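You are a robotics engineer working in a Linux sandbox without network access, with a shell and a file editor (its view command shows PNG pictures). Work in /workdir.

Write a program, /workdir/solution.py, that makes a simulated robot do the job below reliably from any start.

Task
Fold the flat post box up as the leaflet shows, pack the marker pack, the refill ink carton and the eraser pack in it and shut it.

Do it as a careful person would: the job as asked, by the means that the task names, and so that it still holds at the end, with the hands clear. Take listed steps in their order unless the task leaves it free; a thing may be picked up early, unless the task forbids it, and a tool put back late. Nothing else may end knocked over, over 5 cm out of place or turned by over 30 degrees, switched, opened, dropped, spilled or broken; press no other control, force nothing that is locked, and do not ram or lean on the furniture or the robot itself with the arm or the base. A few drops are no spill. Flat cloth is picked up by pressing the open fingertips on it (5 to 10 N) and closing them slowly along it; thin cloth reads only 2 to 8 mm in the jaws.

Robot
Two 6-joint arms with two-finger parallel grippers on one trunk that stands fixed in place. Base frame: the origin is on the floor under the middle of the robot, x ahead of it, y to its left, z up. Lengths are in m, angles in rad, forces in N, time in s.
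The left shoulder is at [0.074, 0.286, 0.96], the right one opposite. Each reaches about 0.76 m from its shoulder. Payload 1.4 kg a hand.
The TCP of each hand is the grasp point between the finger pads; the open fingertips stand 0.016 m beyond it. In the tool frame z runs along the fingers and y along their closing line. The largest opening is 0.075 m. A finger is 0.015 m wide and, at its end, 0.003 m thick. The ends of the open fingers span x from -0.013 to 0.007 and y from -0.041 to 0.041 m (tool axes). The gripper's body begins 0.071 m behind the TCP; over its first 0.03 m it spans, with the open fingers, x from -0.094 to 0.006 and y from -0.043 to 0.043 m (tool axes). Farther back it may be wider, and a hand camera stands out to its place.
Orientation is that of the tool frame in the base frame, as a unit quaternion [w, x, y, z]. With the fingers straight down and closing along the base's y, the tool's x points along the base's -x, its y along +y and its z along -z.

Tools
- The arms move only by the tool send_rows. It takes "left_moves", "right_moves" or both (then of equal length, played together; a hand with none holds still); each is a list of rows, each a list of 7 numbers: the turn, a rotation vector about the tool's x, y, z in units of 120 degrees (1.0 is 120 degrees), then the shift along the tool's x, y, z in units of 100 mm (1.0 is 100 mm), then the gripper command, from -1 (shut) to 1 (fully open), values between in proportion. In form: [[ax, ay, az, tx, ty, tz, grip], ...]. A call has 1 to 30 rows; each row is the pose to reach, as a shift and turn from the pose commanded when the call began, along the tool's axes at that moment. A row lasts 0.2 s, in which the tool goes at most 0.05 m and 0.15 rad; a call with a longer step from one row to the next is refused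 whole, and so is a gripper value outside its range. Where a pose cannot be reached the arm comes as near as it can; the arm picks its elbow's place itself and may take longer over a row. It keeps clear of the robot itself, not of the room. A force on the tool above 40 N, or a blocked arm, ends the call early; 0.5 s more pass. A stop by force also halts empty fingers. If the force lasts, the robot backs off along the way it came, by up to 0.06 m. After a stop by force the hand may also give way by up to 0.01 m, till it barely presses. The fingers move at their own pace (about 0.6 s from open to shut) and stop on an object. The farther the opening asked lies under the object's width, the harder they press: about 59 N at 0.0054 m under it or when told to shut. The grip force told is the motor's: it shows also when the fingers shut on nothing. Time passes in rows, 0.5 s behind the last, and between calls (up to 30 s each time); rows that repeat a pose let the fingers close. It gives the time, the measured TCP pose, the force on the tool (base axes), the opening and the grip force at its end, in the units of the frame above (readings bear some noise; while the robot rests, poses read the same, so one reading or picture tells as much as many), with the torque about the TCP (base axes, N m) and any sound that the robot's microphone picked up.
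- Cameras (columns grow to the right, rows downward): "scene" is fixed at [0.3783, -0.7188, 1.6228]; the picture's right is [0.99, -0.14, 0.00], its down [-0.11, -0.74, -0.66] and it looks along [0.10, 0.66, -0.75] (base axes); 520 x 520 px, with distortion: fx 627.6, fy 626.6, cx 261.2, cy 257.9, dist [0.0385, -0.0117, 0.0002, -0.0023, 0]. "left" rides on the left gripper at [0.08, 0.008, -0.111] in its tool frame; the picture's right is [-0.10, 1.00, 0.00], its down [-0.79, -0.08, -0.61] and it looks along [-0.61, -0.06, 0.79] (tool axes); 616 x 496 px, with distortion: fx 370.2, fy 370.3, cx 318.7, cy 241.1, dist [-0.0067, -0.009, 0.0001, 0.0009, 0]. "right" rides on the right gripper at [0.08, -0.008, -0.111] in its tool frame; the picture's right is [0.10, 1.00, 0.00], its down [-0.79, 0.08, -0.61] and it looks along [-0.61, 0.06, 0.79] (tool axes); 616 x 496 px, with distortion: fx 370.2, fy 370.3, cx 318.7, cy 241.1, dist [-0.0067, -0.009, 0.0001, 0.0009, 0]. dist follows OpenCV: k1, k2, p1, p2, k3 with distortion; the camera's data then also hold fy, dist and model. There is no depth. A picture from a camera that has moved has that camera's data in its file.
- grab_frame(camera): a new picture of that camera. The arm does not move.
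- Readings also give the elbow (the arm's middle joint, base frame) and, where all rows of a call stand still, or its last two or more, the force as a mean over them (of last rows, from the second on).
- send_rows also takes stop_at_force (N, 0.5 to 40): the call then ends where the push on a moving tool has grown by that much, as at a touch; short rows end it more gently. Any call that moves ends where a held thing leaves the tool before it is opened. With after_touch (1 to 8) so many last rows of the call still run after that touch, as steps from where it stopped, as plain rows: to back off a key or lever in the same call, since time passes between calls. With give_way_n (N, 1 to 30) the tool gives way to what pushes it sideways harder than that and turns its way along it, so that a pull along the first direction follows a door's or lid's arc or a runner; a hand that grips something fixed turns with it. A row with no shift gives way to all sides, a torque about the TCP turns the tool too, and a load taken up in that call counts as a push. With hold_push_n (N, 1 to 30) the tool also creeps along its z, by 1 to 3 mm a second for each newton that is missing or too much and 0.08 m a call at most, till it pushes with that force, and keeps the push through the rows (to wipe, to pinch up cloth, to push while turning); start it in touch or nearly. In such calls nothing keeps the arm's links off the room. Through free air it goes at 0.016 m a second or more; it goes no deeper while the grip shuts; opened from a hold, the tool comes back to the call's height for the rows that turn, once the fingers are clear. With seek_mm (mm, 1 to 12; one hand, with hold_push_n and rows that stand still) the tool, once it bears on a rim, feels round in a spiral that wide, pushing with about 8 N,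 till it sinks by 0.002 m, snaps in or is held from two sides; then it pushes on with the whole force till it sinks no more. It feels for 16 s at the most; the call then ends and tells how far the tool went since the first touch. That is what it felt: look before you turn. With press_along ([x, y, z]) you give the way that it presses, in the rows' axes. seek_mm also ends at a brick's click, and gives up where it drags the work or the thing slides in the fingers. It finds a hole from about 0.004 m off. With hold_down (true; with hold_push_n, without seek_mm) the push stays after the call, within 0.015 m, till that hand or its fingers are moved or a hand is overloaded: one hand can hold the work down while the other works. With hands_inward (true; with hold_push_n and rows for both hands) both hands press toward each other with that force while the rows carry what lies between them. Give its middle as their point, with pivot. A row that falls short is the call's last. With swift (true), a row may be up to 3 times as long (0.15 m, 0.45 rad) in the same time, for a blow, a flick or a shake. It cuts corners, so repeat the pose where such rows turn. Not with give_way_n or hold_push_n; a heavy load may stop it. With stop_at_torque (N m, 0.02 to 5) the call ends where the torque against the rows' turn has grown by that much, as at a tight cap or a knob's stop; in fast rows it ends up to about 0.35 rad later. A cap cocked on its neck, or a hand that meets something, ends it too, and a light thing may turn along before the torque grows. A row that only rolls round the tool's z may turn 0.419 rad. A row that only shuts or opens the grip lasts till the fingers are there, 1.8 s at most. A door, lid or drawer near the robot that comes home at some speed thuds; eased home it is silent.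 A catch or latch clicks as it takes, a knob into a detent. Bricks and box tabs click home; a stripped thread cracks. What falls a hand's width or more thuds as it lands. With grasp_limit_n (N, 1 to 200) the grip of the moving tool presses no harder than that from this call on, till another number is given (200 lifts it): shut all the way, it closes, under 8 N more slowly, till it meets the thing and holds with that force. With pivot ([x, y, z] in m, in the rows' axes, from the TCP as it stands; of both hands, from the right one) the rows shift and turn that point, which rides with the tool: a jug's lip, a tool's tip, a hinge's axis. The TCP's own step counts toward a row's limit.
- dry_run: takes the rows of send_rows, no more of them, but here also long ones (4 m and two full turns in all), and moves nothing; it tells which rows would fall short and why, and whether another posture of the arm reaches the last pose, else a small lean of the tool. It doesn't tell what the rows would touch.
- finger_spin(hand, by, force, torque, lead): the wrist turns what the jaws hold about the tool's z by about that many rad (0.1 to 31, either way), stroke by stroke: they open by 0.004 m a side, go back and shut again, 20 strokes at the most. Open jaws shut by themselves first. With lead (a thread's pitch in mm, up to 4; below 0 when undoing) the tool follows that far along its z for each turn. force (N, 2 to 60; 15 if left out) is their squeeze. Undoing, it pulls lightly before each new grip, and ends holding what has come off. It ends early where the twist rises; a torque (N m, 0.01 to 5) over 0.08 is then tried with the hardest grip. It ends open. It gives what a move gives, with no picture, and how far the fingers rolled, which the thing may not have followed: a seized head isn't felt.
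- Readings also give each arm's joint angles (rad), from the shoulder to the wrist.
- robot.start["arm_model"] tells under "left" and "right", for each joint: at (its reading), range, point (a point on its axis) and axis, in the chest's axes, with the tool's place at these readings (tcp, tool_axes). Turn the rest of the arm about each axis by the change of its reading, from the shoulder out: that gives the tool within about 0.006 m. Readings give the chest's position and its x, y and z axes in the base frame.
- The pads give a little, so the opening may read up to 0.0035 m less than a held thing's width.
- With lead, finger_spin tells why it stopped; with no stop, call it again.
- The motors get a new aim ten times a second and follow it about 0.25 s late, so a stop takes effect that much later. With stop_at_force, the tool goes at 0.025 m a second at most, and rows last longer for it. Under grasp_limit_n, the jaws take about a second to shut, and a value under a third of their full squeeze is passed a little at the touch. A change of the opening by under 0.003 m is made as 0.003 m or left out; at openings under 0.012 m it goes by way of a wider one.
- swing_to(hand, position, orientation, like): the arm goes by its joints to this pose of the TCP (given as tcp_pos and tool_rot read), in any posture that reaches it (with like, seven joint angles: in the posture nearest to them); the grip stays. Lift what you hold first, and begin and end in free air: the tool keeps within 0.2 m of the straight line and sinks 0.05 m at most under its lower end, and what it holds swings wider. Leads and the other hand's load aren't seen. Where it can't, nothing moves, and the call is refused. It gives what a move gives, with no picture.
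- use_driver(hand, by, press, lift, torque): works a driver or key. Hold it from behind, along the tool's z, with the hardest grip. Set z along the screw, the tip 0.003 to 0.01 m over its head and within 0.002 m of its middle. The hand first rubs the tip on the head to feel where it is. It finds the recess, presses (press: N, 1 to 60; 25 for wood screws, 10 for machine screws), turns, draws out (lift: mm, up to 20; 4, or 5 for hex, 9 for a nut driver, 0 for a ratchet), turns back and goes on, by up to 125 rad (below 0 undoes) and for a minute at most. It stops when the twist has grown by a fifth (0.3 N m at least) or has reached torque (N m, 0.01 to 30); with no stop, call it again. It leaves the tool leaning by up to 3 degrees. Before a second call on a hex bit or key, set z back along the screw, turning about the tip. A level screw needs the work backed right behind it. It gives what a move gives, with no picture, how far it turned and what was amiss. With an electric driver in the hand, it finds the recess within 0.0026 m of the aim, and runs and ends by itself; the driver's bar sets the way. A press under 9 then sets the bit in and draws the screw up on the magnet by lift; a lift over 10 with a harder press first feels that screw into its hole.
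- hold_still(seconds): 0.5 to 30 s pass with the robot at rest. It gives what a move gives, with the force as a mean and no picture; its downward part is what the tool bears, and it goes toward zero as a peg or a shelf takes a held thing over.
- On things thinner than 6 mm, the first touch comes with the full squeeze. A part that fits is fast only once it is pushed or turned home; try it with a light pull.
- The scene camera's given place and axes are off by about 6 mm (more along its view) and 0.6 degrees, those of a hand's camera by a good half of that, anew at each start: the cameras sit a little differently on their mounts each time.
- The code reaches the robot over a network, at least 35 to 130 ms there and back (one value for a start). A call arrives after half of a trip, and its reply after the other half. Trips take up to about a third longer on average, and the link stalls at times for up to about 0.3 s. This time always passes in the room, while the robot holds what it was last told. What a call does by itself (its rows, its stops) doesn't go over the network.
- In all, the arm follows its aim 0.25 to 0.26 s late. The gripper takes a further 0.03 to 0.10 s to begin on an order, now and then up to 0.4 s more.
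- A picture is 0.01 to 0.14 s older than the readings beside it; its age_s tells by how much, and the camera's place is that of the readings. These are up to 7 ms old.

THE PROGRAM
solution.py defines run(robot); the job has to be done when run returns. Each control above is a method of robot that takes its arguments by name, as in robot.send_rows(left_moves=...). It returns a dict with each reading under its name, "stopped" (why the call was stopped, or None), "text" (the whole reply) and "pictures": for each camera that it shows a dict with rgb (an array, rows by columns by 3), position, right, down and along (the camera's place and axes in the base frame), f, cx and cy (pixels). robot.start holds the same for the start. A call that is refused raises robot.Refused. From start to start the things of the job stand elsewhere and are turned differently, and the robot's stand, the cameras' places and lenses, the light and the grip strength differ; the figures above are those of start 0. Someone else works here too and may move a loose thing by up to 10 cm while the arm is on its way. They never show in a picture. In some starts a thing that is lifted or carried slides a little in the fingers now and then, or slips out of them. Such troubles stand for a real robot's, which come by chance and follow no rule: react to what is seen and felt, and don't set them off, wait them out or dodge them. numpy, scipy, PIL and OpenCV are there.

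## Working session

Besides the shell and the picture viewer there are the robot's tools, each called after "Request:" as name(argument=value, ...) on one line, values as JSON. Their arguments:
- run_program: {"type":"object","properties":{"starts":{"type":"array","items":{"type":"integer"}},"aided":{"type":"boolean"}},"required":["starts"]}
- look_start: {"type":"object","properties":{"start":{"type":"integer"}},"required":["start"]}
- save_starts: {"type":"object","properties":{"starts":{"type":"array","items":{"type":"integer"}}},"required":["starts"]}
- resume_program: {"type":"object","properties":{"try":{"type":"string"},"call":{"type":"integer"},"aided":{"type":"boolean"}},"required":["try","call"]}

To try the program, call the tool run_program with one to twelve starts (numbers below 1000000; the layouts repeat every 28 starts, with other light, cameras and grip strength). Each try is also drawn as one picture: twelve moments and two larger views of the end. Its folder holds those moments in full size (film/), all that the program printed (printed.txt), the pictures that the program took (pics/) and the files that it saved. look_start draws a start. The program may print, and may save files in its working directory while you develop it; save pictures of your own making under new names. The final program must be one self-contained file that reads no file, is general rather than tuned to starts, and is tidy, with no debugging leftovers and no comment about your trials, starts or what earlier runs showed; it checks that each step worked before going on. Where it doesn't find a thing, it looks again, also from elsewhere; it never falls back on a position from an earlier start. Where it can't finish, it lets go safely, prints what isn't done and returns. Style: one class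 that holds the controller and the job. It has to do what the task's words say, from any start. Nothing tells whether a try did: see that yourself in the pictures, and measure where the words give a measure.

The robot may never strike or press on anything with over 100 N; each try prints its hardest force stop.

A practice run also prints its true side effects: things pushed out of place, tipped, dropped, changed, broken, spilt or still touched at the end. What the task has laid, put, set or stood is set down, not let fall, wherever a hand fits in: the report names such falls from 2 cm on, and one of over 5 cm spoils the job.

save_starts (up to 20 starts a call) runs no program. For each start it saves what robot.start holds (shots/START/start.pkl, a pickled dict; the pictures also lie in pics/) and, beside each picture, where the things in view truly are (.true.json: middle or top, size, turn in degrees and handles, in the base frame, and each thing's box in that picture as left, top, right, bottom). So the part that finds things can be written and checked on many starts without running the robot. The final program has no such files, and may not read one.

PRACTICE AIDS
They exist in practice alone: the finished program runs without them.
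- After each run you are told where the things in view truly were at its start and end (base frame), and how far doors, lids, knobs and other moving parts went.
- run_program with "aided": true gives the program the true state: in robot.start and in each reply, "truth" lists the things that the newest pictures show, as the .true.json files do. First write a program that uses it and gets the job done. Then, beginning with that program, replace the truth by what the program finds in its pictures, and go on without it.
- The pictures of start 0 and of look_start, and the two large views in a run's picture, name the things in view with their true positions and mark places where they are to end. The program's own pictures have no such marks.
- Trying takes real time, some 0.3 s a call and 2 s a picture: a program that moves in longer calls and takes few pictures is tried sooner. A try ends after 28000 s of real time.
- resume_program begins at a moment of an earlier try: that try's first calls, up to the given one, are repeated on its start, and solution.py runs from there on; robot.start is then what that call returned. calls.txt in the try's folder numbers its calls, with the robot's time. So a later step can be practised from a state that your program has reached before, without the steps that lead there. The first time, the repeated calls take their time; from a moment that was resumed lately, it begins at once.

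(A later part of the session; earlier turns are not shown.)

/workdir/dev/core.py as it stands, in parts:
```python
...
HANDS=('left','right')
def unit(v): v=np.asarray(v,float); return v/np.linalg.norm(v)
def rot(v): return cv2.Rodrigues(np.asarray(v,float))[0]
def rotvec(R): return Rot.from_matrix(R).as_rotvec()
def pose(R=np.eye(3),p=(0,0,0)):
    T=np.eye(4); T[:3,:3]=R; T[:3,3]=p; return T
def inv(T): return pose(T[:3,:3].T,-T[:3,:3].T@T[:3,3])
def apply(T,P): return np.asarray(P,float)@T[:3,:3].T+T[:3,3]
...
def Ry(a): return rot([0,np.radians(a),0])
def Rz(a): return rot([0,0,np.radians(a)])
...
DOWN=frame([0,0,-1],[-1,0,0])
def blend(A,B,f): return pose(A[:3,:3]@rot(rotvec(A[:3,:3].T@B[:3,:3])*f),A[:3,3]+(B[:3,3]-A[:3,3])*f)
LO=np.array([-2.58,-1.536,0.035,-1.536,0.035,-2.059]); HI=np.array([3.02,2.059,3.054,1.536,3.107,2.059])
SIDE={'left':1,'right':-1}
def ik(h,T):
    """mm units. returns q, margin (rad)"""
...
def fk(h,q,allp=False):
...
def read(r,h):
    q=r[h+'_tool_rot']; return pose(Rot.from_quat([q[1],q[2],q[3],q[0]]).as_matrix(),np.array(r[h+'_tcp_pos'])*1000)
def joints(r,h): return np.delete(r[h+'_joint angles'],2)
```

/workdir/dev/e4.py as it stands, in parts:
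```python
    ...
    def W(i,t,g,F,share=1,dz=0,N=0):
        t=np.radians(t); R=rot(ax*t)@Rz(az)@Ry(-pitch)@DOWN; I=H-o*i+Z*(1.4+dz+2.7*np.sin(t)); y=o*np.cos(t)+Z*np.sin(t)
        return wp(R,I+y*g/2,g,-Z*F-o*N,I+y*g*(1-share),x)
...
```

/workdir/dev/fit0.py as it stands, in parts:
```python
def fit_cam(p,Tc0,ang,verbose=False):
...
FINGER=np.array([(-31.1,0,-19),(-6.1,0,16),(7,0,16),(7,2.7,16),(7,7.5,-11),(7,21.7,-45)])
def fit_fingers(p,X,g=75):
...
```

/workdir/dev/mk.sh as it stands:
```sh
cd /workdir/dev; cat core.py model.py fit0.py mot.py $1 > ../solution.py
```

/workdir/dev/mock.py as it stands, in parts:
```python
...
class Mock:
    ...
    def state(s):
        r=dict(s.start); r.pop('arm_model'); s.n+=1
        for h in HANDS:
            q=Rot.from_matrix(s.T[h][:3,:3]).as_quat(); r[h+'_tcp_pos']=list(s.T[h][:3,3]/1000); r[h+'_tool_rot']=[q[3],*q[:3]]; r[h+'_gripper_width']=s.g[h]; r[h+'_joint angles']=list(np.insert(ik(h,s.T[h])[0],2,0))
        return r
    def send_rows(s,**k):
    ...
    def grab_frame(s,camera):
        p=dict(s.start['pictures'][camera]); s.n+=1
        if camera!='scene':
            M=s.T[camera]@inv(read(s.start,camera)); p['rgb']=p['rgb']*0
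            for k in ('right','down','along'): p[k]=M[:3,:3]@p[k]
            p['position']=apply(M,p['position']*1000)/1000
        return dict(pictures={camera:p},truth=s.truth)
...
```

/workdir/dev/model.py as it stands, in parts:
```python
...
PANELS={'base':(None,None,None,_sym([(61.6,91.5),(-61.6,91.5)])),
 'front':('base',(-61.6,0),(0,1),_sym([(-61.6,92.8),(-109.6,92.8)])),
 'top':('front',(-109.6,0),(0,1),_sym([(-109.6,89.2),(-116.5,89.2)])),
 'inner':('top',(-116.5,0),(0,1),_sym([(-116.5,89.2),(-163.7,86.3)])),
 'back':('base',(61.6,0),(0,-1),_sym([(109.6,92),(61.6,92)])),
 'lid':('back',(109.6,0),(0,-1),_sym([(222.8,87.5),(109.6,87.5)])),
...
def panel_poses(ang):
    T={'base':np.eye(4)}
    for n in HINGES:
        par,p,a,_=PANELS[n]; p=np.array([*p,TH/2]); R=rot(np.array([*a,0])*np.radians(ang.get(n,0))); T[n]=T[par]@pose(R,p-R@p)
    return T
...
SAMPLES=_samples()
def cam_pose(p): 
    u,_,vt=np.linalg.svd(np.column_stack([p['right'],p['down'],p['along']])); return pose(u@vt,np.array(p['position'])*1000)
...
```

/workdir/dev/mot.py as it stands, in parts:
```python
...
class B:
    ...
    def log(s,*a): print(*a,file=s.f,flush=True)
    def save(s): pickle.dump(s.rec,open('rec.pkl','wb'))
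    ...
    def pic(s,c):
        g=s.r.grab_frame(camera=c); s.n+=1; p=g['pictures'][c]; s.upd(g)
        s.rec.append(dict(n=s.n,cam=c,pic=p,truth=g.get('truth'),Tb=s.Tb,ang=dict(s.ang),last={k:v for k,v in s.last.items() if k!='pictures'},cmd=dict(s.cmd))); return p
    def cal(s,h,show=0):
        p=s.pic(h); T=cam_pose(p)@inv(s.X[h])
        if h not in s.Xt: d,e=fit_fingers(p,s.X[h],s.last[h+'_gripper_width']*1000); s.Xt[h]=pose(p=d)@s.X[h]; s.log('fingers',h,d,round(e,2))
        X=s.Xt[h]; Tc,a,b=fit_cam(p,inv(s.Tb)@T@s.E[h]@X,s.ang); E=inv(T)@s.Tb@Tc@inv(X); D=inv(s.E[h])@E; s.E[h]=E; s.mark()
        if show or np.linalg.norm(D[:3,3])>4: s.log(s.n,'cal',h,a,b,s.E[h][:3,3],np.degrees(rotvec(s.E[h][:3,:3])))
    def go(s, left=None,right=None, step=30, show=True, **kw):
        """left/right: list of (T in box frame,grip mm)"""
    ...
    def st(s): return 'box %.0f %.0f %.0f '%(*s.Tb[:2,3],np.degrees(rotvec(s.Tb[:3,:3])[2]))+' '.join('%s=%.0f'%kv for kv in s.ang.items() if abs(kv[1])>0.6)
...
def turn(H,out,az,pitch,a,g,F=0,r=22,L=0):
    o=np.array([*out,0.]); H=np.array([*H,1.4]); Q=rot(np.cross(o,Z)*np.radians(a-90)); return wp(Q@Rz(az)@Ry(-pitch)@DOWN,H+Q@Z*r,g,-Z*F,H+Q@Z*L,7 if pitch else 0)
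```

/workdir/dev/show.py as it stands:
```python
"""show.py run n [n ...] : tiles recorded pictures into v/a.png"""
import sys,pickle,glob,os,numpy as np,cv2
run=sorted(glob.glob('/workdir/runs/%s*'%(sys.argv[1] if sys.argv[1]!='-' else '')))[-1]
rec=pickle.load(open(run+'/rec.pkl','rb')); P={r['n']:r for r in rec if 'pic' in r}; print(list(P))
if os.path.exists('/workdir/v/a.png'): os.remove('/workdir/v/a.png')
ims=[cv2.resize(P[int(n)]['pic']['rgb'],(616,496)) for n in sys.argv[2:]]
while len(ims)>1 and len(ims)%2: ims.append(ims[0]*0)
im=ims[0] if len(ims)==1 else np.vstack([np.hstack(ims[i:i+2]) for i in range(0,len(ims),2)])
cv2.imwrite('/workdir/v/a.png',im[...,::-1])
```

```bash
cd /workdir
cd dev; cat > arm.py <<'EOF'
UP=np.array([0,0,1.]); TABLE=740
HAND_BALLS=np.array([(0,0,2,14),(-15,0,-24,24),(-55,0,-48,26),(-8,0,-52,24),(-84,0,-52,18),(-20,0,-82,40),(-68,0,-82,40),(-44,0,-122,33),(-44,0,-166,40),(85,0,-120,22),(35,0,-115,14)],float)
def solve(h,T):
    """joints, margin, arm balls for poses (...,4,4)"""
    s=SIDE[h]; x,z=T[...,:3,0],T[...,:3,2]; base=np.array([60,300*s,960.])
    dot=lambda a,b:(a*b).sum(-1)
    wrist=T[...,:3,3]-166.3*z-44*x; W=wrist-base
    a=np.arctan2(W[...,1],W[...,0]); e=np.stack([np.cos(a),np.sin(a),0*a],-1); n=np.cross(UP,e)
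    ray=lambda t:e*np.sin(t)[...,None]+UP*np.cos(t)[...,None]
    yaw=np.arcsin(np.clip(dot(z,n),-1,1)); pitch=np.arctan2(-z[...,2],dot(z,e))
    r=dot(W,e)-20-74*np.cos(pitch); up=W[...,2]+74*np.sin(pitch); d=np.hypot(r,up); L1,L2=264,252.24
    q2=np.arctan2(r,up)-np.arccos(np.clip((L1*L1+d*d-L2*L2)/(2*L1*d),-1,1))
    bend=np.pi-np.arccos(np.clip((L1*L1+L2*L2-d*d)/(2*L1*L2),-1,1)); q3=bend+0.24017
    x0=-ray(pitch); roll=np.arctan2(dot(np.cross(x0,x),z),dot(x0,x))
    q=np.stack([-s*a,q2,q3,pitch-q2-q3+np.pi/2,np.pi/2+s*yaw,-s*roll],-1)
    m=np.minimum(np.minimum(q-LO,HI-q).min(-1),bend-.35-np.maximum(d-L1-L2,0)/100)
    sh=base+20*e; el=sh+L1*ray(q2); j4=wrist-74*ray(pitch+np.pi/2); fa=el+60*ray(q2+q3-np.pi/2)
    P=[wrist-60*x0,j4]+[j4+(fa-j4)*f for f in (.25,.5,.75)]+[el,(el+sh)/2]
    return q,m,np.stack(P,-2)
ARM_R=np.array([38,45,42,42,48,55,45.])
def balls(h,T,g):
    q,m,A=solve(h,T); F=HAND_BALLS[:5]; H=np.vstack([F+[0,g/2,0,0],F-[0,g/2,0,0],HAND_BALLS[5:]])
    P=np.einsum('...ij,nj->...ni',T[...,:3,:3],H[:,:3])+T[...,None,:3,3]
    return m,np.concatenate([P,A],-2),np.r_[H[:,3],ARM_R]
def room(P,R):
    d=np.linalg.norm(np.maximum(np.abs(P-[-20,0,878])-[150,400,25],0),axis=-1)-R
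    return np.minimum(d.min(-1),(P[...,10:,2]-R[10:]-TABLE).min(-1)+10)
def apart(P,R,Q,S): return (np.linalg.norm(P[...,:,None,:]-Q[...,None,:,:],axis=-1)-R[:,None]-S).min((-1,-2))
PARK={'left':np.array([-.85,.15,1.65,1.2,1.57,0]),'right':np.array([-.85,.15,1.65,1.2,1.57,0])}
def raised(h,T,dz):
    e=unit(np.r_[T[:2,3]-[60,300*SIDE[h]],0]); C=np.array([pose(rot(np.cross(e,UP)*np.radians(t))@T[:3,:3],T[:3,3]+UP*dz) for t in range(0,70,10)])
    return C[np.argmax(np.minimum(solve(h,C)[1],min(.12,solve(h,T)[1])))]
def route(h,A,Bp,g,other,cloud):
    best=None
    for up,park in ((0,0),(50,0),(100,0),(160,0),(230,0),(100,1),(200,1)):
        z=max(A[2,3],Bp[2,3],TABLE+40+up); V=[A,raised(h,A,z-A[2,3]),raised(h,Bp,z-Bp[2,3]),Bp] if up else [A,Bp]
        Q=[solve(h,T)[0] for T in V]
        if park: Q.insert(2,np.r_[(Q[1][0]+Q[2][0])/2,PARK[h][1:]])
        L=[blend(A,V[1],f) for f in (.25,.5,.75,1)] if up else []
        Qs=Q[1:-1] if up else Q
        for a,b in zip(Qs,Qs[1:]): n=int(np.abs(b-a).max()/.07)+1; L+=[fk(h,a+(b-a)*k/n) for k in range(1,n+1)]
        if up: L+=[blend(V[2],Bp,f) for f in (.25,.5,.75,1)]
        L=np.array([A]+L); m,P,R=balls(h,L,g)
        C=np.array([room(P,R),apart(P,R,*other),apart(P,R,cloud,np.zeros(len(cloud)))]); sc=(C-np.minimum(np.minimum(C[:,:1],C[:,-1:]),15)).min()+min(m.min(),0)*300
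        if best is None or sc>best[0]: best=sc,L[1:]
        if sc>-1: break
    return best
def _travel(s,h,w):
    T=s.Tb@w[0]@inv(s.E[h]); o=HANDS[h=='left']; PP=panel_poses(s.ang); M=np.array([PP[n] for n in PANELS]); S=SAMPLES[::3]
    cloud=apply(s.Tb,np.einsum('nij,nj->ni',M[S[:,0].astype(int),:3],np.c_[S[:,1:3],np.ones((len(S),2))]))
    sc,L=route(h,s.aim[h],T,max(w[1][0],s.grip[h][0]),balls(o,s.aim[o],s.grip[o][0])[1:],cloud)
    if sc<-1: s.log('  route',h,round(sc))
    g0=np.r_[s.grip[h][0],np.zeros(6)]
    s.go(**{h:[(inv(s.Tb)@X@s.E[h],g0 if i<min(2,len(L)-1) else w[1]) for i,X in enumerate(L)]},step=40,show=0)
B.travel=_travel
B.park=lambda s,h:s.travel(h,(inv(s.Tb)@fk(h,PARK[h])@s.E[h],np.r_[75,np.zeros(6)]))
EOF
sed -i 's/mot.py \$1/mot.py arm.py $@/' mk.sh
cat > e6.py <<'EOF'
def run(robot):
    b=B(robot); rng=np.random.default_rng(1)
    b.park('left'); b.park('right'); b.pic('scene')
    for h in HANDS:
        V=[]
        while len(V)<18:
            d=rng.uniform(0,360); R=Rz(d)@Ry(rng.uniform(0,50))@Rz(rng.uniform(0,360))@DOWN
            look=R@[-.5,0,.87]; P=np.array([rng.uniform(-110,180),rng.uniform(-90,90),0]); T=pose(R,P-look*rng.uniform(50,170))
            m,Q,r=balls(h,b.Tb@T,75)
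            if m>.12 and room(Q,r)>25 and (Q[:,2]-r).min()>780 and look[2]<-.55 and (Q[:,0]+r).max()<660: V.append(T)
        V.sort(key=lambda T:solve(h,b.Tb@T)[0][5])
        for T in V: b.travel(h,(T,np.r_[75,np.zeros(6)])); b.go(**{h:(T,np.r_[75,np.zeros(6)])},show=0); b.pic(h)
        b.park(h)
    b.save()
EOF
sh mk.sh e6.py; for s in 0 4 13 21; do python3 mock.py $s 2>&1| tail -3; cat /tmp/mock/log.txt; done
```

```text
mock ok 115
mock ok 115
mock ok 115
mock ok 116
```

Request:
run_program(starts=[0,4,21], aided=true)

```text
start 0: the program ran to its end; ended at 155 s after 115 calls; force stops 0; side effects: none; picture: runs/020_start0/film.png
truly, at the start (base frame, m): flat post box middle [0.441, 0.028, 0.741], turned -80.0 degrees; marker pack middle [0.481, -0.239, 0.758], turned 106.0 degrees; flat post box inside top [0.442, 0.029, 0.743], turned -80.0 degrees; refill ink carton middle [0.568, -0.238, 0.76], turned 99.0 degrees; eraser pack middle [0.639, -0.19, 0.757], turned 111.0 degrees; flat post box inner wall middle [0.303, 0.005, 0.741], turned to -0.0 degrees (shut 90.0, open 0.0); flat post box wall top middle [0.329, 0.009, 0.741], turned to -0.0 degrees (shut 90.0, open 0.0); flat post box front wall middle [0.356, 0.014, 0.741], turned to -0.0 degrees (shut 90.0, open 0.0); flat post box left front ear middle [0.335, 0.128, 0.741], turned to -0.0 degrees (shut 90.0, open 0.0); flat post box right front ear middle [0.374, -0.1, 0.741], turned to -0.0 degrees (shut 90.0, open 0.0); flat post box left side middle [0.421, 0.142, 0.741], turned to 0.0 degrees (shut 90.0, open 0.0); flat post box right side middle [0.46, -0.086, 0.741], turned to 0.0 degrees (shut 90.0, open 0.0); flat post box back wall middle [0.525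, 0.043, 0.741], turned to -0.0 degrees (shut 90.0, open 0.0); flat post box left back ear middle [0.505, 0.156, 0.741], turned to 0.0 degrees (shut 90.0, open 0.0); flat post box right back ear middle [0.544, -0.071, 0.741], turned to 0.0 degrees (shut 90.0, open 0.0); flat post box lid middle [0.605, 0.056, 0.741], turned to -0.0 degrees (shut 90.0, open 0.0)
truly, at the end (base frame, m): flat post box middle [0.441, 0.028, 0.741], turned -80.0 degrees; marker pack middle [0.481, -0.239, 0.758], turned 106.0 degrees; flat post box inside top [0.442, 0.029, 0.743], turned -80.0 degrees; refill ink carton middle [0.568, -0.238, 0.76], turned 99.0 degrees; eraser pack middle [0.639, -0.19, 0.757], turned 111.0 degrees
truly, parts that move: flat post box inner wall turns from 90 (shut) to 0 (open) degrees: -0 at the start, -0 to -0 on the way, -0 at the end; flat post box wall top turns from 90 (shut) to 0 (open) degrees: -0 at the start, -0 to -0 on the way, -0 at the end; flat post box front wall turns from 90 (shut) to 0 (open) degrees: -0 at the start, -0 to -0 on the way, -0 at the end; flat post box left front ear turns from 90 (shut) to 0 (open) degrees: -0 at the start, -0 to -0 on the way, -0 at the end; flat post box right front ear turns from 90 (shut) to 0 (open) degrees: -0 at the start, -0 to -0 on the way, -0 at the end; flat post box left side turns from 90 (shut) to 0 (open) degrees: 0 at the start, 0 to 0 on the way, 0 at the end; flat post box right side turns from 90 (shut) to 0 (open) degrees: 0 at the start, 0 to 0 on the way, 0 at the end; flat post box back wall turns from 90 (shut) to 0 (open) degrees: -0 at the start, -0 to -0 on the way, -0 at the end

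start 4: the program ran to its end; ended at 161 s after 115 calls; force stops 0; side effects: none; picture: runs/020_start4/film.png
truly, at the start (base frame, m): flat post box middle [0.514, 0.118, 0.741], turned 5.0 degrees; marker pack middle [0.581, -0.189, 0.758], turned -55.0 degrees; flat post box inside top [0.514, 0.12, 0.743], turned 5.0 degrees; refill ink carton middle [0.499, -0.219, 0.76], turned -62.0 degrees; eraser pack middle [0.448, -0.288, 0.757], turned -50.0 degrees; flat post box left side middle [0.398, 0.108, 0.741], turned to 0.0 degrees (shut 90.0, open 0.0); goods work board middle [0.51, -0.236, 0.744], turned -57.0 degrees; flat post box left back ear middle [0.391, 0.193, 0.741], turned to 0.0 degrees (shut 90.0, open 0.0); flat post box left front ear middle [0.406, 0.021, 0.741], turned to -0.0 degrees (shut 90.0, open 0.0); flat post box left lid wing middle [0.395, 0.278, 0.741], turned to 0.0 degrees (shut 90.0, open 0.0); flat post box back wall middle [0.506, 0.204, 0.741], turned to -0.0 degrees (shut 90.0, open 0.0); flat post box inner wall middle [0.526, -0.021, 0.741], turned to -0.0 degrees (shut 90.0, open 0.0); flat post box front wall middle [0.521, 0.033, 0.741], turned to -0.0 degrees (shut 90.0, open 0.0); flat post box wall top middle [0.524, 0.006, 0.741], turned to -0.0 degrees (shut 90.0, open 0.0); flat post box lid middle [0.499, 0.284, 0.741], turned to -0.0 degrees (shut 90.0, open 0.0); flat post box lid flap middle [0.493, 0.36, 0.741], turned to 0.0 degrees (shut 90.0, open 0.0)
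truly, at the end (base frame, m): flat post box middle [0.514, 0.118, 0.741], turned 5.0 degrees; marker pack middle [0.581, -0.189, 0.758], turned -55.0 degrees; flat post box inside top [0.514, 0.12, 0.743], turned 5.0 degrees; refill ink carton middle [0.499, -0.219, 0.76], turned -62.0 degrees; eraser pack middle [0.448, -0.288, 0.757], turned -50.0 degrees; flat post box left lid wing middle [0.395, 0.278, 0.741], turned to 0.0 degrees (shut 90.0, open 0.0); flat post box lid flap middle [0.493, 0.36, 0.741], turned to 0.0 degrees (shut 90.0, open 0.0); flat post box lid middle [0.499, 0.284, 0.741], turned to -0.0 degrees (shut 90.0, open 0.0); flat post box left back ear middle [0.391, 0.193, 0.741], turned to 0.0 degrees (shut 90.0, open 0.0)
truly, parts that move: flat post box left side turns from 90 (shut) to 0 (open) degrees: 0 at the start, 0 to 0 on the way, 0 at the end; flat post box left back ear turns from 90 (shut) to 0 (open) degrees: 0 at the start, 0 to 0 on the way, 0 at the end; flat post box left front ear turns from 90 (shut) to 0 (open) degrees: -0 at the start, -0 to -0 on the way, -0 at the end; flat post box left lid wing turns from 90 (shut) to 0 (open) degrees: 0 at the start, 0 to 0 on the way, 0 at the end; flat post box back wall turns from 90 (shut) to 0 (open) degrees: -0 at the start, -0 to -0 on the way, -0 at the end; flat post box inner wall turns from 90 (shut) to 0 (open) degrees: -0 at the start, -0 to -0 on the way, -0 at the end; flat post box front wall turns from 90 (shut) to 0 (open) degrees: -0 at the start, -0 to -0 on the way, -0 at the end; flat post box wall top turns from 90 (shut) to 0 (open) degrees: -0 at the start, -0 to -0 on the way, -0 at the end

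start 21: the program ran to its end; ended at 165 s after 116 calls; force stops 0; side effects: none; picture: runs/020_start21/film.png
truly, at the start (base frame, m): flat post box middle [0.452, 0.276, 0.741], turned -82.0 degrees; marker pack middle [0.333, -0.051, 0.758], turned 105.0 degrees; flat post box inside top [0.454, 0.276, 0.743], turned -82.0 degrees; refill ink carton middle [0.42, -0.052, 0.76], turned 98.0 degrees; eraser pack middle [0.492, -0.005, 0.757], turned 110.0 degrees; flat post box inner wall middle [0.313, 0.257, 0.741], turned to -0.0 degrees (shut 90.0, open 0.0); flat post box wall top middle [0.34, 0.261, 0.741], turned to -0.0 degrees (shut 90.0, open 0.0); flat post box front wall middle [0.367, 0.264, 0.741], turned to -0.0 degrees (shut 90.0, open 0.0); flat post box right front ear middle [0.381, 0.15, 0.741], turned to -0.0 degrees (shut 90.0, open 0.0); flat post box right side middle [0.468, 0.161, 0.741], turned to 0.0 degrees (shut 90.0, open 0.0); flat post box left front ear middle [0.35, 0.379, 0.741], turned to -0.0 degrees (shut 90.0, open 0.0); flat post box left side middle [0.436, 0.391, 0.741], turned to 0.0 degrees (shut 90.0, open 0.0); flat post box back wall middle [0.537, 0.288, 0.741], turned to -0.0 degrees (shut 90.0, open 0.0); flat post box right back ear middle [0.552, 0.173, 0.741], turned to 0.0 degrees (shut 90.0, open 0.0); flat post box left back ear middle [0.521, 0.402, 0.741], turned to 0.0 degrees (shut 90.0, open 0.0); goods work board middle [0.416, -0.032, 0.744], turned 103.0 degrees
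truly, at the end (base frame, m): flat post box middle [0.452, 0.276, 0.741], turned -82.0 degrees; marker pack middle [0.333, -0.051, 0.758], turned 105.0 degrees; flat post box inside top [0.454, 0.276, 0.743], turned -82.0 degrees; refill ink carton middle [0.42, -0.052, 0.76], turned 98.0 degrees; flat post box left front ear middle [0.35, 0.379, 0.741], turned to -0.0 degrees (shut 90.0, open 0.0); flat post box left side middle [0.436, 0.391, 0.741], turned to 0.0 degrees (shut 90.0, open 0.0); flat post box inner wall middle [0.313, 0.257, 0.741], turned to -0.0 degrees (shut 90.0, open 0.0); flat post box wall top middle [0.34, 0.261, 0.741], turned to -0.0 degrees (shut 90.0, open 0.0); flat post box front wall middle [0.367, 0.264, 0.741], turned to -0.0 degrees (shut 90.0, open 0.0); flat post box back wall middle [0.537, 0.288, 0.741], turned to -0.0 degrees (shut 90.0, open 0.0)
truly, parts that move: flat post box inner wall turns from 90 (shut) to 0 (open) degrees: -0 at the start, -0 to -0 on the way, -0 at the end; flat post box wall top turns from 90 (shut) to 0 (open) degrees: -0 at the start, -0 to -0 on the way, -0 at the end; flat post box front wall turns from 90 (shut) to 0 (open) degrees: -0 at the start, -0 to -0 on the way, -0 at the end; flat post box right front ear turns from 90 (shut) to 0 (open) degrees: -0 at the start, -0 to -0 on the way, -0 at the end; flat post box right side turns from 90 (shut) to 0 (open) degrees: 0 at the start, 0 to 0 on the way, 0 at the end; flat post box left front ear turns from 90 (shut) to 0 (open) degrees: -0 at the start, -0 to -0 on the way, -0 at the end; flat post box left side turns from 90 (shut) to 0 (open) degrees: 0 at the start, 0 to 0 on the way, 0 at the end; flat post box back wall turns from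 90 (shut) to 0 (open) degrees: -0 at the start, -0 to -0 on the way, -0 at the end
```

```bash
cd /workdir; python3 dev/show.py 017 9 34 36 42; cat > dev/c1.py <<'EOF'
for f in ('core','model','fit0'): exec(open(f'/workdir/dev/{f}.py').read())
out={}
for s in (0,4,21):
    rec=pickle.load(open(f'/workdir/runs/020_start{s}/rec.pkl','rb')); st=pickle.load(open(f'/workdir/shots/{s}/start.pkl','rb'))
    Tb=[r for r in rec if r.get('cam')=='scene'][0]['Tb']
    for h in HANDS:
        X0=inv(fk(h,joints(st,h)))@cam_pose(st['pictures'][h]); R=[r for r in rec if r.get('cam')==h]
        D=np.array([fit_fingers(r['pic'],X0)[0] for r in R]); d=np.median(D,0); X=pose(p=d)@X0; print(s,h,'fingers',d,np.abs(D-d).max(0),np.median(np.abs(D-d),0).round(2).tolist())
        E=np.eye(4)
        for it in range(2):
            L=[]
            for r in R:
                T=cam_pose(r['pic'])@inv(X0); Tc,a,b=fit_cam(r['pic'],inv(Tb)@T@E@X,{}); L.append((T,Tb@Tc@inv(X),a,b))
            Es=[inv(T)@U for T,U,a,b in L]; E=pose(rot(np.median([rotvec(e[:3,:3]) for e in Es],0)),np.median([e[:3,3] for e in Es],0))
        out[s,h]=L; print('  E',E[:3,3],np.degrees(rotvec(E[:3,:3])),[round(a/max(b,1),2) for T,U,a,b in L])
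pickle.dump(out,open('/tmp/cal.pkl','wb'))
EOF
time python3 dev/c1.py
```

```text
[2, 5, 7, 9, 12, 14, 16, 19, 22, 25, 28, 30, 32, 34, 36, 39, 42]
0 left fingers [3.1 1.6 1.8] [0.4 0.3 0.2] [0.02, 0.01, 0.04]
  E [ 1.3 -3.7 -1.3] [ 0.3 -0.9  2. ] [0.7, 0.54, 0.68, 0.66, 0.71, 0.67, 0.61, 0.69, 0.55, 0.57, 0.54, 0.62, 0.41, 0.67, 0.5, 0.59, 0.52, 0.33]
0 right fingers [ 4.3 -2.7 -1.6] [0.7 0.5 1.7] [0.03, 0.05, 0.05]
  E [ 0.2  4.2 -0.5] [ 0.7 -0.5  2.7] [0.69, 0.62, 0.7, 0.53, 0.76, 0.73, 0.71, 0.59, 0.67, 0.44, 0.48, 0.55, 0.53, 0.56, 0.54, 0.5, 0.63, 0.48]
4 left fingers [2.4 1.5 0.8] [0.2 0.2 0.2] [0.02, 0.01, 0.08]
  E [-0.8 -1.7 -4.5] [ 2.  -2.1 -0.4] [0.7, 0.51, 0.51, 0.81, 0.69, 0.6, 0.72, 0.62, 0.61, 0.64, 0.55, 0.63, 0.57, 0.52, 0.55, 0.36, 0.62, 0.54]
4 right fingers [-1.3  2.6 -3. ] [0.8 0.3 2.2] [0.03, 0.02, 0.06]
  E [-2.3  0.7 -1.2] [ 1.9 -2.6 -0.9] [0.65, 0.64, 0.56, 0.76, 0.42, 0.26, 0.55, 0.5, 0.5, 0.44, 0.52, 0.54, 0.72, 0.56, 0.66, 0.46, 0.46, 0.6]
21 left fingers [-3.6  0.4  0.3] [0.4 0.2 0.9] [0.02, 0.02, 0.06]
  E [-0.2  1.  -1.3] [ 0.9 -0.1 -0.9] [0.65, 0.5, 0.67, 0.59, 0.53, 0.69, 0.56, 0.42, 0.4, 0.55, 0.65, 0.74, 0.41, 0.63, 0.74, 0.58, 0.69, 0.23]
21 right fingers [-0.5 -1.4  0.3] [0.5 0.1 1.6] [0.03, 0.02, 0.15]
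  E [-1.1 -0.2  2.6] [-0.7  0.1 -2.7] [0.62, 0.49, 0.45, 0.47, 0.67, 0.68, 0.73, 0.67, 0.7, 0.7, 0.66, 0.64, 0.74, 0.58, 0.5, 0.55, 0.4, 0.35]
real	0m15.149s
user	0m14.165s
sys	0m0.828s
```

View /workdir/v/a.png

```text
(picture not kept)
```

```bash
cd /workdir; cat > dev/c2.py <<'EOF'
for f in ('core','model'): exec(open(f'/workdir/dev/{f}.py').read())
from scipy.optimize import least_squares
D=pickle.load(open('/tmp/cal.pkl','rb'))
def se(x): return pose(rot(np.radians(x[3:])),x[:3])
def grav(h,q):
    T,P,A=fk(h,q,True); c=apply(T,[-30,0,-110]); return np.cross(c-P,[0,0,-1.]).__mul__(A).sum(1)/400
def model(h,q,x): return se(x[12:18]*[1,1,1,0,0,0])@fk(h,q+np.radians(x[:6]+x[18:24]*grav(h,q)+x[24:30]*(q-[0,.7,1.5,.8,1.57,0])))@se(x[6:12])
for name,sd in dict(E=[0]*6+[5]*6+[0]*18,J=[3]*6+[0]*24,JW=[3]*6+[0]*6+[1]*3+[0]*15,JE=[3]*6+[3,3,3,1,1,1]+[1]*3+[0]*15,JEG=[3]*6+[3,3,3,1,1,1]+[1]*3+[0]*3+[2]*6+[0]*6,JEGS=[3]*6+[3,3,3,1,1,1]+[1]*3+[0]*3+[2]*6+[1]*6).items():
    sd=np.array(sd,float); on=sd>0; print(name)
    al=[]
    for (s,h),L in D.items():
        Q=[ik(h,T)[0] for T,U,a,b in L]
        def res(y):
            x=np.zeros(30); x[on]=y*sd[on]; r=[]
            for q,(T,U,a,b) in zip(Q,L): e=inv(U)@model(h,q,x); r.append(np.r_[U[:3,:3]@e[:3,3],np.degrees(rotvec(e[:3,:3]))*3])
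            return np.r_[np.ravel(r),y*.7]
        r=least_squares(res,np.zeros(on.sum()),loss='soft_l1',max_nfev=15); e=r.fun[:len(L)*6].reshape(-1,6); al.append(e); x=np.zeros(30); x[on]=r.x*sd[on]
        if name in('JE','JEG'): print(' ',s,h[0],x[on])
    e=np.abs(np.vstack(al)); print('  med',np.median(e,0).round(2).tolist(),'p90',np.percentile(e,90,0))
EOF
time python3 dev/c2.py
```

```text
E
  med [1.49, 2.52, 1.39, 1.91, 2.64, 0.79] p90 [4.3 6.9 4.6 7.7 8.4 3. ]
J
  med [1.11, 1.49, 1.15, 0.69, 0.47, 0.44] p90 [3.1 3.4 2.9 1.8 1.5 1.1]
JW
  med [0.75, 0.91, 0.81, 0.6, 0.34, 0.44] p90 [2.2 2.4 2.2 1.4 1.4 1. ]
JE
  0 l [ -0.1  -0.3   0.6  -3.    0.1  -1.8  -0.2  -0.9  -1.5  -0.1   0.1   0.3 -11.6  -2.    0.4]
  0 r [-0.1 -0.1  0.7 -1.5 -0.4  2.3 -1.1  1.5 -2.   0.4  0.1  0.1 -3.2 -4.9  0.1]
  4 l [ -0.6  -0.5   0.8  -3.4  -2.5  -0.1  -1.2   0.6  -2.1  -0.4  -0.1  -0.  -10.8   1.9   0.9]
  4 r [ 0.7 -0.6  1.2 -2.3  2.9 -0.1 -0.9 -0.2 -2.2  0.1 -0.5  0.  -4.1  3.9  0.5]
  21 l [-0.4 -0.3  0.4  0.6 -1.1  0.3 -0.2  1.3 -0.6  0.3  0.  -0.1  4.1  0.2 -0.1]
  21 r [-0.5  0.1  0.6 -0.2 -1.3 -3.  -2.4 -1.5  0.6 -0.1 -0.1 -0.2 -2.8  0.4 -0.4]
  med [0.5, 0.72, 0.73, 0.34, 0.33, 0.47] p90 [1.5 1.4 1.7 0.9 0.9 0.9]
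JEG
  0 l [ -0.1  -0.9   1.2  -2.7   0.1  -1.8  -0.1  -0.7  -0.4  -0.1   0.2   0.3 -12.   -2.1  -0.    0.    0.5  -1.4   2.8   2.4   0.5]
  0 r [-0.  -0.9  0.6 -1.4 -0.4  2.4 -1.2  1.2 -1.   0.4  0.2  0.1 -3.  -5.1 -0.3 -0.   0.5  0.2  1.3  1.1 -0.1]
  4 l [ -0.6  -2.2   0.9  -3.3  -2.5  -0.1  -1.1   0.7  -1.1  -0.4   0.   -0.1 -10.3   1.5  -0.    0.    1.3   0.2   1.6   0.7   0.7]
  4 r [ 0.8 -1.8  1.6 -2.5  2.9 -0.  -0.6 -0.2 -1.3  0.1 -0.3  0.  -3.1  3.9  0.  -0.   0.6  0.1  1.2  2.7 -0.3]
  21 l [-0.3 -0.8  0.4  0.8 -1.1  0.4  0.1  1.4  0.3  0.2  0.1 -0.2  4.6  0.9 -0.1  0.   0.3  0.2  3.8  0.5  0.6]
  21 r [-0.5  0.7 -0.1 -0.3 -1.3 -3.  -2.3 -1.5  1.  -0.1 -0.1 -0.2 -2.9  0.  -0.2 -0.  -0.5  0.8  1.1  0.8  0.5]
  med [0.38, 0.65, 0.54, 0.32, 0.27, 0.46] p90 [1.4 1.4 1.5 0.7 0.7 0.9]
JEGS
  med [0.39, 0.61, 0.57, 0.29, 0.28, 0.43] p90 [1.3 1.3 1.5 0.8 0.7 1. ]
real	0m42.985s
user	0m42.521s
sys	0m0.151s
```

```bash
cd /workdir; cat > /tmp/c3.py <<'EOF'
for f in ('core','model'): exec(open(f'/workdir/dev/{f}.py').read())
for s in (0,4,21):
    rec=pickle.load(open(f'/workdir/runs/020_start{s}/rec.pkl','rb')); S=pickle.load(open(f'/workdir/runs/020_start{s}/state.pkl','rb'))
    for h in HANDS:
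        R=[r for r in rec if r.get('cam')==h]
        e=np.array([joints(r['last'],h)-ik(h,r['cmd'][h])[0] for r in R])*1000; d=np.array([S[r['n']-1]['vars']['dir'][h] for r in R])
        c=np.array([np.linalg.lstsq(np.c_[-d[:,j],np.ones(len(d))],e[:,j],rcond=None)[0] for j in range(6)])
        pe=np.array([fk(h,joints(r['last'],h))[:3,3]-S[r['n']-1]['vars']['aim'][h][:3,3] for r in R])
        print(s,h[0],'fric',c[:,0],'bias',c[:,1],'res',(e+d*c[:,0]-c[:,1]).std(0),'pos',pe.mean(0),pe.std(0))
    a=[r for r in rec if r.get('cam')=='left'][3]; print([ (r['n'],r['last']['time']) for r in rec[8:12]], a['pic'].keys())
EOF
python3 /tmp/c3.py
```

```text
0 l fric [ 4.4 16.3  8.   8.7  8.9  5.4] bias [ 0.1  4.2 -2.   1.2 -0.5 -3.4] res [0.9 3.1 5.1 4.8 1.6 2.4] pos [ 0.7 -0.5  1.1] [1.3 0.6 1.2]
0 r fric [ 4.2 16.   9.9 10.3 10.1  4.6] bias [ 0.1  1.3  2.4  0.7 -0.5 -0.6] res [1.5 3.4 4.6 2.9 3.  2.8] pos [-0.4  0.   1. ] [0.6 1.  1.1]
[(9, 24.6), (10, 24.6), (11, 28.3), (12, 29.1)] dict_keys(['position', 'right', 'down', 'along', 'f', 'cx', 'cy', 'fy', 'dist', 'model', 'age_s', 'rgb'])
4 l fric [ 4.7 14.6  7.3  9.4  9.9  7.7] bias [ 0.9  3.3  0.5 -0.6  0.1  2.1] res [1.9 3.7 4.  3.7 2.8 2.8] pos [ 0.3 -0.5  0.7] [1.1 1.1 1.1]
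4 r fric [ 4.5 17.3  6.   8.4 11.1  8. ] bias [-0.2  2.8  0.7  0.3  1.1  0.6] res [1.  3.6 6.8 4.8 1.5 3.1] pos [ 0.3 -0.   1.1] [1.  1.1 2.1]
[(9, 25.2), (10, 25.2), (11, 27.1), (12, 27.9)] dict_keys(['position', 'right', 'down', 'along', 'f', 'cx', 'cy', 'fy', 'dist', 'model', 'age_s', 'rgb'])
21 l fric [ 3.5 14.7  8.5 11.6 11.   8.4] bias [ 0.   0.7  1.6 -1.6  1.4  0.8] res [2.7 4.5 6.5 4.5 2.  3.3] pos [0.7 0.3 1.3] [1.8 1.1 1.3]
21 r fric [ 5.  17.  10.2 10.6 12.   9.3] bias [ 2.   1.2  3.9 -0.5 -0.1  2.2] res [1.7 3.7 6.8 5.3 2.5 3.1] pos [-1.1  0.4  1.2] [1.2 0.6 1.9]
[(9, 24.5), (10, 24.5), (11, 26.7), (12, 27.5)] dict_keys(['position', 'right', 'down', 'along', 'f', 'cx', 'cy', 'fy', 'dist', 'model', 'age_s', 'rgb'])
```

```bash
mkdir -p /workdir/src; cd /workdir/src; cat > a_geometry.py <<'EOF'
"""Folds a flat post box, packs three goods in it and shuts it.

Lengths are in mm, hinge angles in degrees, joint angles in rad and forces in N. The box frame
has its origin on the table under the middle of the base: u runs toward the lid, v to the left.
"""
import re

import cv2
import numpy as np
from scipy.optimize import least_squares
from scipy.spatial.transform import Rotation

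U, V, UP = np.eye(3)
TABLE = 740.0


# ---------------------------------------------------------------- rigid motions

def unit(v):
    return v / np.linalg.norm(v, axis=-1, keepdims=True)


def dot(a, b):
    return (a * b).sum(-1)


def rot(axis, degrees=1.0):
    return cv2.Rodrigues(np.asarray(axis, float) * np.radians(degrees))[0]


def turn_of(R):
    """Rotation vector in degrees."""
    return np.degrees(Rotation.from_matrix(R[:3, :3]).as_rotvec())


def pose(R=np.eye(3), p=(0, 0, 0)):
    T = np.eye(4)
    T[:3, :3], T[:3, 3] = R, p
    return T


def inv(T):
    return pose(T[:3, :3].T, -T[:3, :3].T @ T[:3, 3])


def apply(T, points):
    return np.asarray(points, float) @ T[:3, :3].T + T[:3, 3]


def about(point, axis, degrees):
    R = rot(axis, degrees)
    return pose(R, point - R @ point)


def blend(A, B, share):
    return pose(A[:3, :3] @ rot(turn_of(inv(A) @ B), share), A[:3, 3] + (B - A)[:3, 3] * share)


def on_table(x, y, heading):
    return pose(rot(UP, heading), (x, y, TABLE))


def wrap(degrees):
    return (degrees + 180) % 360 - 180


# ---------------------------------------------------------------- the arms

SIDE = {"left": 1, "right": -1}
OTHER = {"left": "right", "right": "left"}
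LOWEST = np.array([-2.58, -1.536, 0.035, -1.536, 0.035, -2.059])
HIGHEST = np.array([3.02, 2.059, 3.054, 1.536, 3.107, 2.059])
PARKED = np.array([-0.85, 0.15, 1.65, 1.2, 1.57, 0.0])
STIFFNESS = np.array([75, 75, 75, 36, 15, 11]) * 1000.0  # N mm / rad
DEAD_BAND = np.array([4.4, 16, 8.5, 10, 10.5, 7.5]) / 1000  # friction, as joint lag
DROOP = np.array([0, 2.5, 1, 0, 0, 0]) / 1000
OPEN = 75.0
TIP = 16.0  # the fingertips lie this far beyond the TCP
TOE, HEEL = 7.0, -6.0  # ends of the flat fingertip along the tool's x
FINGER = np.array([(-31, 0, -19), (HEEL, 0, TIP), (TOE, 0, TIP), (TOE, 2.7, TIP), (TOE, 7.5, -11),
                   (TOE, 21.7, -45)])  # outline as the hand's own camera sees it
FINGER_BALLS = np.array([(0, 0, 2, 14), (-15, 0, -24, 24), (-55, 0, -48, 26), (-8, 0, -52, 24),
                         (-84, 0, -52, 18)], float)
BODY_BALLS = np.array([(-20, 0, -82, 40), (-68, 0, -82, 40), (-44, 0, -122, 33), (-44, 0, -166, 40),
                       (85, 0, -120, 22), (35, 0, -115, 14)], float)
LINK_RADII = np.array([38, 45, 42, 42, 48, 55, 45], float)
PLATFORM = np.array([(-20, 0, 878), (150, 400, 25)], float)  # middle and half size


def solve(hand, T):
    """Joint angles for tool poses, their distance from the limits, and points along the links."""
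    s, x, z = SIDE[hand], T[..., :3, 0], T[..., :3, 2]
    base, upper, fore = np.array([60, 300 * s, 960.0]), 264.0, 252.24
    wrist = T[..., :3, 3] - 166.3 * z - 44 * x
    out = unit((wrist - base) * [1, 1, 0])

    def ray(angle):
        return out * np.sin(angle)[..., None] + UP * np.cos(angle)[..., None]

    pitch = np.arctan2(-z[..., 2], dot(z, out))
    far = dot(wrist - base, out) - 20 - 74 * np.cos(pitch)
    high = wrist[..., 2] - base[2] + 74 * np.sin(pitch)
    span = np.hypot(far, high)
    lift = np.arctan2(far, high) - np.arccos(
        np.clip((upper ** 2 + span ** 2 - fore ** 2) / (2 * upper * span), -1, 1))
    bend = np.arccos(np.clip((span ** 2 - upper ** 2 - fore ** 2) / (2 * upper * fore), -1, 1))
    slope = lift + bend + 0.24017 - np.pi / 2
    q = np.stack([-s * np.arctan2(out[..., 1], out[..., 0]), lift, bend + 0.24017, pitch - slope,
                  np.pi / 2 + s * np.arcsin(np.clip(dot(z, np.cross(UP, out)), -1, 1)),
                  -s * np.arctan2(dot(np.cross(x, ray(pitch)), z), -dot(x, ray(pitch)))], -1)
    margin = np.minimum(np.minimum(q - LOWEST, HIGHEST - q).min(-1),
                        bend - 0.35 - np.maximum(span - upper - fore, 0) / 100)
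    elbow, joint = base + 20 * out + upper * ray(lift), wrist - 74 * ray(pitch + np.pi / 2)
    forearm = [joint + (elbow + 60 * ray(slope) - joint) * f for f in (0, 0.25, 0.5, 0.75)]
    links = [wrist + 60 * ray(pitch), *forearm, elbow, elbow - upper / 2 * ray(lift)]
    return q, margin, np.stack(links, -2)


def forward(hand, q):
    """Tool pose and Jacobian at these joint angles."""
    s, T, points, axes = SIDE[hand], np.eye(4), [], []
    places = [(60, 960), (80, 960), (80, 1224), (325, 1284), (399, 1284), (434.3, 1284)]
    angles = np.degrees(q) - [0, 0, 90, 0, 90, 0]
    for (x, z), axis, angle in zip(places, (-s * UP, V, V, V, s * UP, -s * U), angles):
        point = np.array([x, 300 * s, z])
        points.append(apply(T, point))
        axes.append(T[:3, :3] @ axis)
        T = T @ about(point, axis, angle)
    T = T @ pose(rot(V, 90), (565.3, 300 * s, 1240))
    return T, np.hstack([np.cross(axes, T[:3, 3] - points), axes]).T


def arm_balls(hand, T, opening):
    """Joint margin and balls (x, y, z, radius) that cover the fingers, the hand and the arm."""
    _, margin, links = solve(hand, T)
    half = np.array([0, opening / 2, 0, 0])
    local = np.vstack([FINGER_BALLS + half, FINGER_BALLS - half, BODY_BALLS])
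    middles = np.einsum("...ij,nj->...ni", T[..., :3, :3], local[:, :3]) + T[..., None, :3, 3]
    middles = np.concatenate([middles, links], -2)
    radii = np.broadcast_to(np.r_[local[:, 3], LINK_RADII], middles.shape[:-1])
    return margin, np.concatenate([middles, radii[..., None]], -1)


def gap(a, b):
    """Smallest distance between two sets of balls."""
    a, b = a[..., :, None, :], b[..., None, :, :]
    apart = np.linalg.norm(a[..., :3] - b[..., :3], axis=-1) - a[..., 3] - b[..., 3]
    return apart.min((-1, -2), initial=1000)


def stance(heading=0.0, pitch=0.0, lean=0.0):
    """Tool axes: fingers down and closing across the heading, then pointing ahead by pitch and
    to the left by lean."""
    return rot(UP, heading) @ rot(U, lean) @ rot(V, 180 - pitch)


def aim(R, point, opening, force=(0, 0, 0), at=None, spot=(0, 0)):
    """A waypoint: the spot (x, y) at the level of the fingertips is at the point and exerts the
    force, there or at another point."""
    T = pose(R, point - R @ [*spot, TIP])
    return T, np.r_[opening, force, np.cross((point if at is None else at) - T[:3, 3], force)]


def shifted(waypoint, shift=(0, 0, 0), opening=None):
    """The same waypoint moved along, without its force."""
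    T, effort = waypoint
    return pose(p=shift) @ T, np.r_[effort[0] if opening is None else opening, np.zeros(6)]


# ---------------------------------------------------------------- the box

CARD = 2.8


def cut_blank():
    """Name -> parent, point on the hinge, hinge axis and flat outline of each panel."""
    def mirror(points):
        return [(u, -v) for u, v in points[::-1]]

    def strip(parent, u, axis, *half):
        return parent, np.array([u, 0, CARD / 2]), axis, [*half, *mirror(half)]

    panels = {"base": strip(None, 0, V, (61.6, 91.5), (-61.6, 91.5)),
              "front": strip("base", -61.6, V, (-61.6, 92.8), (-109.6, 92.8)),
              "top": strip("front", -109.6, V, (-109.6, 89.2), (-116.5, 89.2)),
              "inner": strip("top", -116.5, V, (-116.5, 89.2), (-163.7, 86.3)),
              "back": strip("base", 61.6, -V, (109.6, 92), (61.6, 92)),
              "lid": strip("back", 109.6, -V, (222.8, 87.5), (109.6, 87.5)),
              "flap": strip("lid", 222.8, -V, (262.8, 71), (222.8, 82.5))}
    side = [(58.2, 91.5), (58.2, 139.8), (-58.3, 139.8), (-58.3, 91.5)]
    front_ear = [(-58.3, 94.6), (-58.3, 138.3), (-99.5, 138.3), (-119.3, 127.5), (-119.3, 94.6)]
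    back_ear = [(113.5, 94.6), (113.5, 127.5), (94.5, 138.3), (58.2, 138.3), (58.2, 94.6)]
    wing = [(215.7, 87.5), (201, 127.6), (158, 127.6), (135, 114), (122, 103), (117.3, 95.5),
            (115.3, 87.5)]
    for which, s in SIDE.items():
        for name, parent, u, v, axis, outline in (
                ("side", "base", 0, 91.5, s * U, side),
                ("front ear", which + " side", -58.3, 91.5, V, front_ear),
                ("back ear", which + " side", 58.2, 91.5, -V, back_ear),
                ("wing", "lid", 175, 86.8, s * U, wing)):
            panels[f"{which} {name}"] = (parent, np.array([u, v * s, CARD / 2]), axis,
                                         outline if s > 0 else mirror(outline))
    return panels


PANELS = cut_blank()
NAMES = list(PANELS)
HINGES = NAMES[1:]


def carries(hinge, panel):
    return panel is not None and (panel == hinge or carries(hinge, PANELS[panel][0]))


CARRIED = np.array([[carries(hinge, panel) for hinge in HINGES] for panel in NAMES])


def sample_edges():
    """Rows of panel number, u, v, outward direction and 'is a cut' along all edges of the blank."""
    def ring(points):
        return list(zip(points, points[1:] + points[:1]))

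    edges = []
    for name, (_, _, _, outline) in PANELS.items():
        creases = [PANELS[h][1:3] for h in HINGES if name in (h, PANELS[h][0])]
        for a, b in ring(outline):
            cut = not any(max(abs(np.cross([*end, 0] - point, axis)[2]) for end in (a, b)) < 1
                          for point, axis in creases)
            if name == "inner" and cut and a[0] == b[0]:
                edges += [(name, (a[0] - tab, v), (a[0] - tab, w), True) for v, w, tab in (
                    (86, 68, 0), (65, 35, 2.7), (32, -32, 0), (-35, -65, 2.7), (-68, -86, 0))]
            else:
                edges.append((name, a, b, cut))
    for v, w in ((32, 68.7), (-68.7, -32)):
        slot = [(-58.3, v), (-58.3, w), (-53.3, w), (-53.3, v)]
        edges += [("base", a, b, True) for a, b in ring(slot)]
    rows = []
    for name, a, b, cut in edges:
        way = np.subtract(b, a)
        count = max(1, int(np.linalg.norm(way) / 4))
        rows += [(NAMES.index(name), *(a + way * f), unit(way)[1], -unit(way)[0], cut)
                 for f in (np.arange(count) + 0.5) / count]
    return np.array(rows)


EDGES = sample_edges()


def panel_poses(angles):
    """Poses of all panels in the box frame."""
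    poses = {"base": np.eye(4)}
    for name, angle in zip(HINGES, angles):
        parent, point, axis, _ = PANELS[name]
        poses[name] = poses[parent] @ about(point, axis, angle)
    return np.array(list(poses.values()))


def visible_cuts(poses, eye):
    """Points on the cut edges that the eye sees, the edges' directions, the outward directions
    and the panel numbers."""
    rows = EDGES[EDGES[:, 5] > 0]
    panel = rows[:, 0].astype(int)
    eyes = np.array([apply(inv(T), eye) for T in poses])
    face = np.where(eyes[panel, 2] > CARD / 2, CARD, 0)
    points = np.einsum("nij,nj->ni", poses[panel, :3], np.c_[rows[:, 1:3], face, np.ones(len(rows))])
    outward = np.einsum("nij,nj->ni", poses[panel, :3, :2], rows[:, 3:5])
    seen = np.ones(len(rows), bool)
    for i, name in enumerate(NAMES):
        local, corners = apply(inv(poses[i]), points), np.array(PANELS[name][3], float)
        normals = unit(np.roll(corners, -1, 0) - corners)[:, ::-1] * [1, -1]
        for z in (0, CARD):
            share = (z - local[:, 2]) / (eyes[i, 2] - local[:, 2] + 1e-9)
            hit = local[:, :2] + share[:, None] * (eyes[i, :2] - local[:, :2])
            inside = (hit @ normals.T - dot(corners, normals)).max(1) < 0.5
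            seen &= ~(inside & (share > 0.004) & (share < 1) & (panel != i))
    along = np.cross(poses[panel, :3, 2], outward)
    return points[seen], along[seen], outward[seen], panel[seen]


# ---------------------------------------------------------------- pictures

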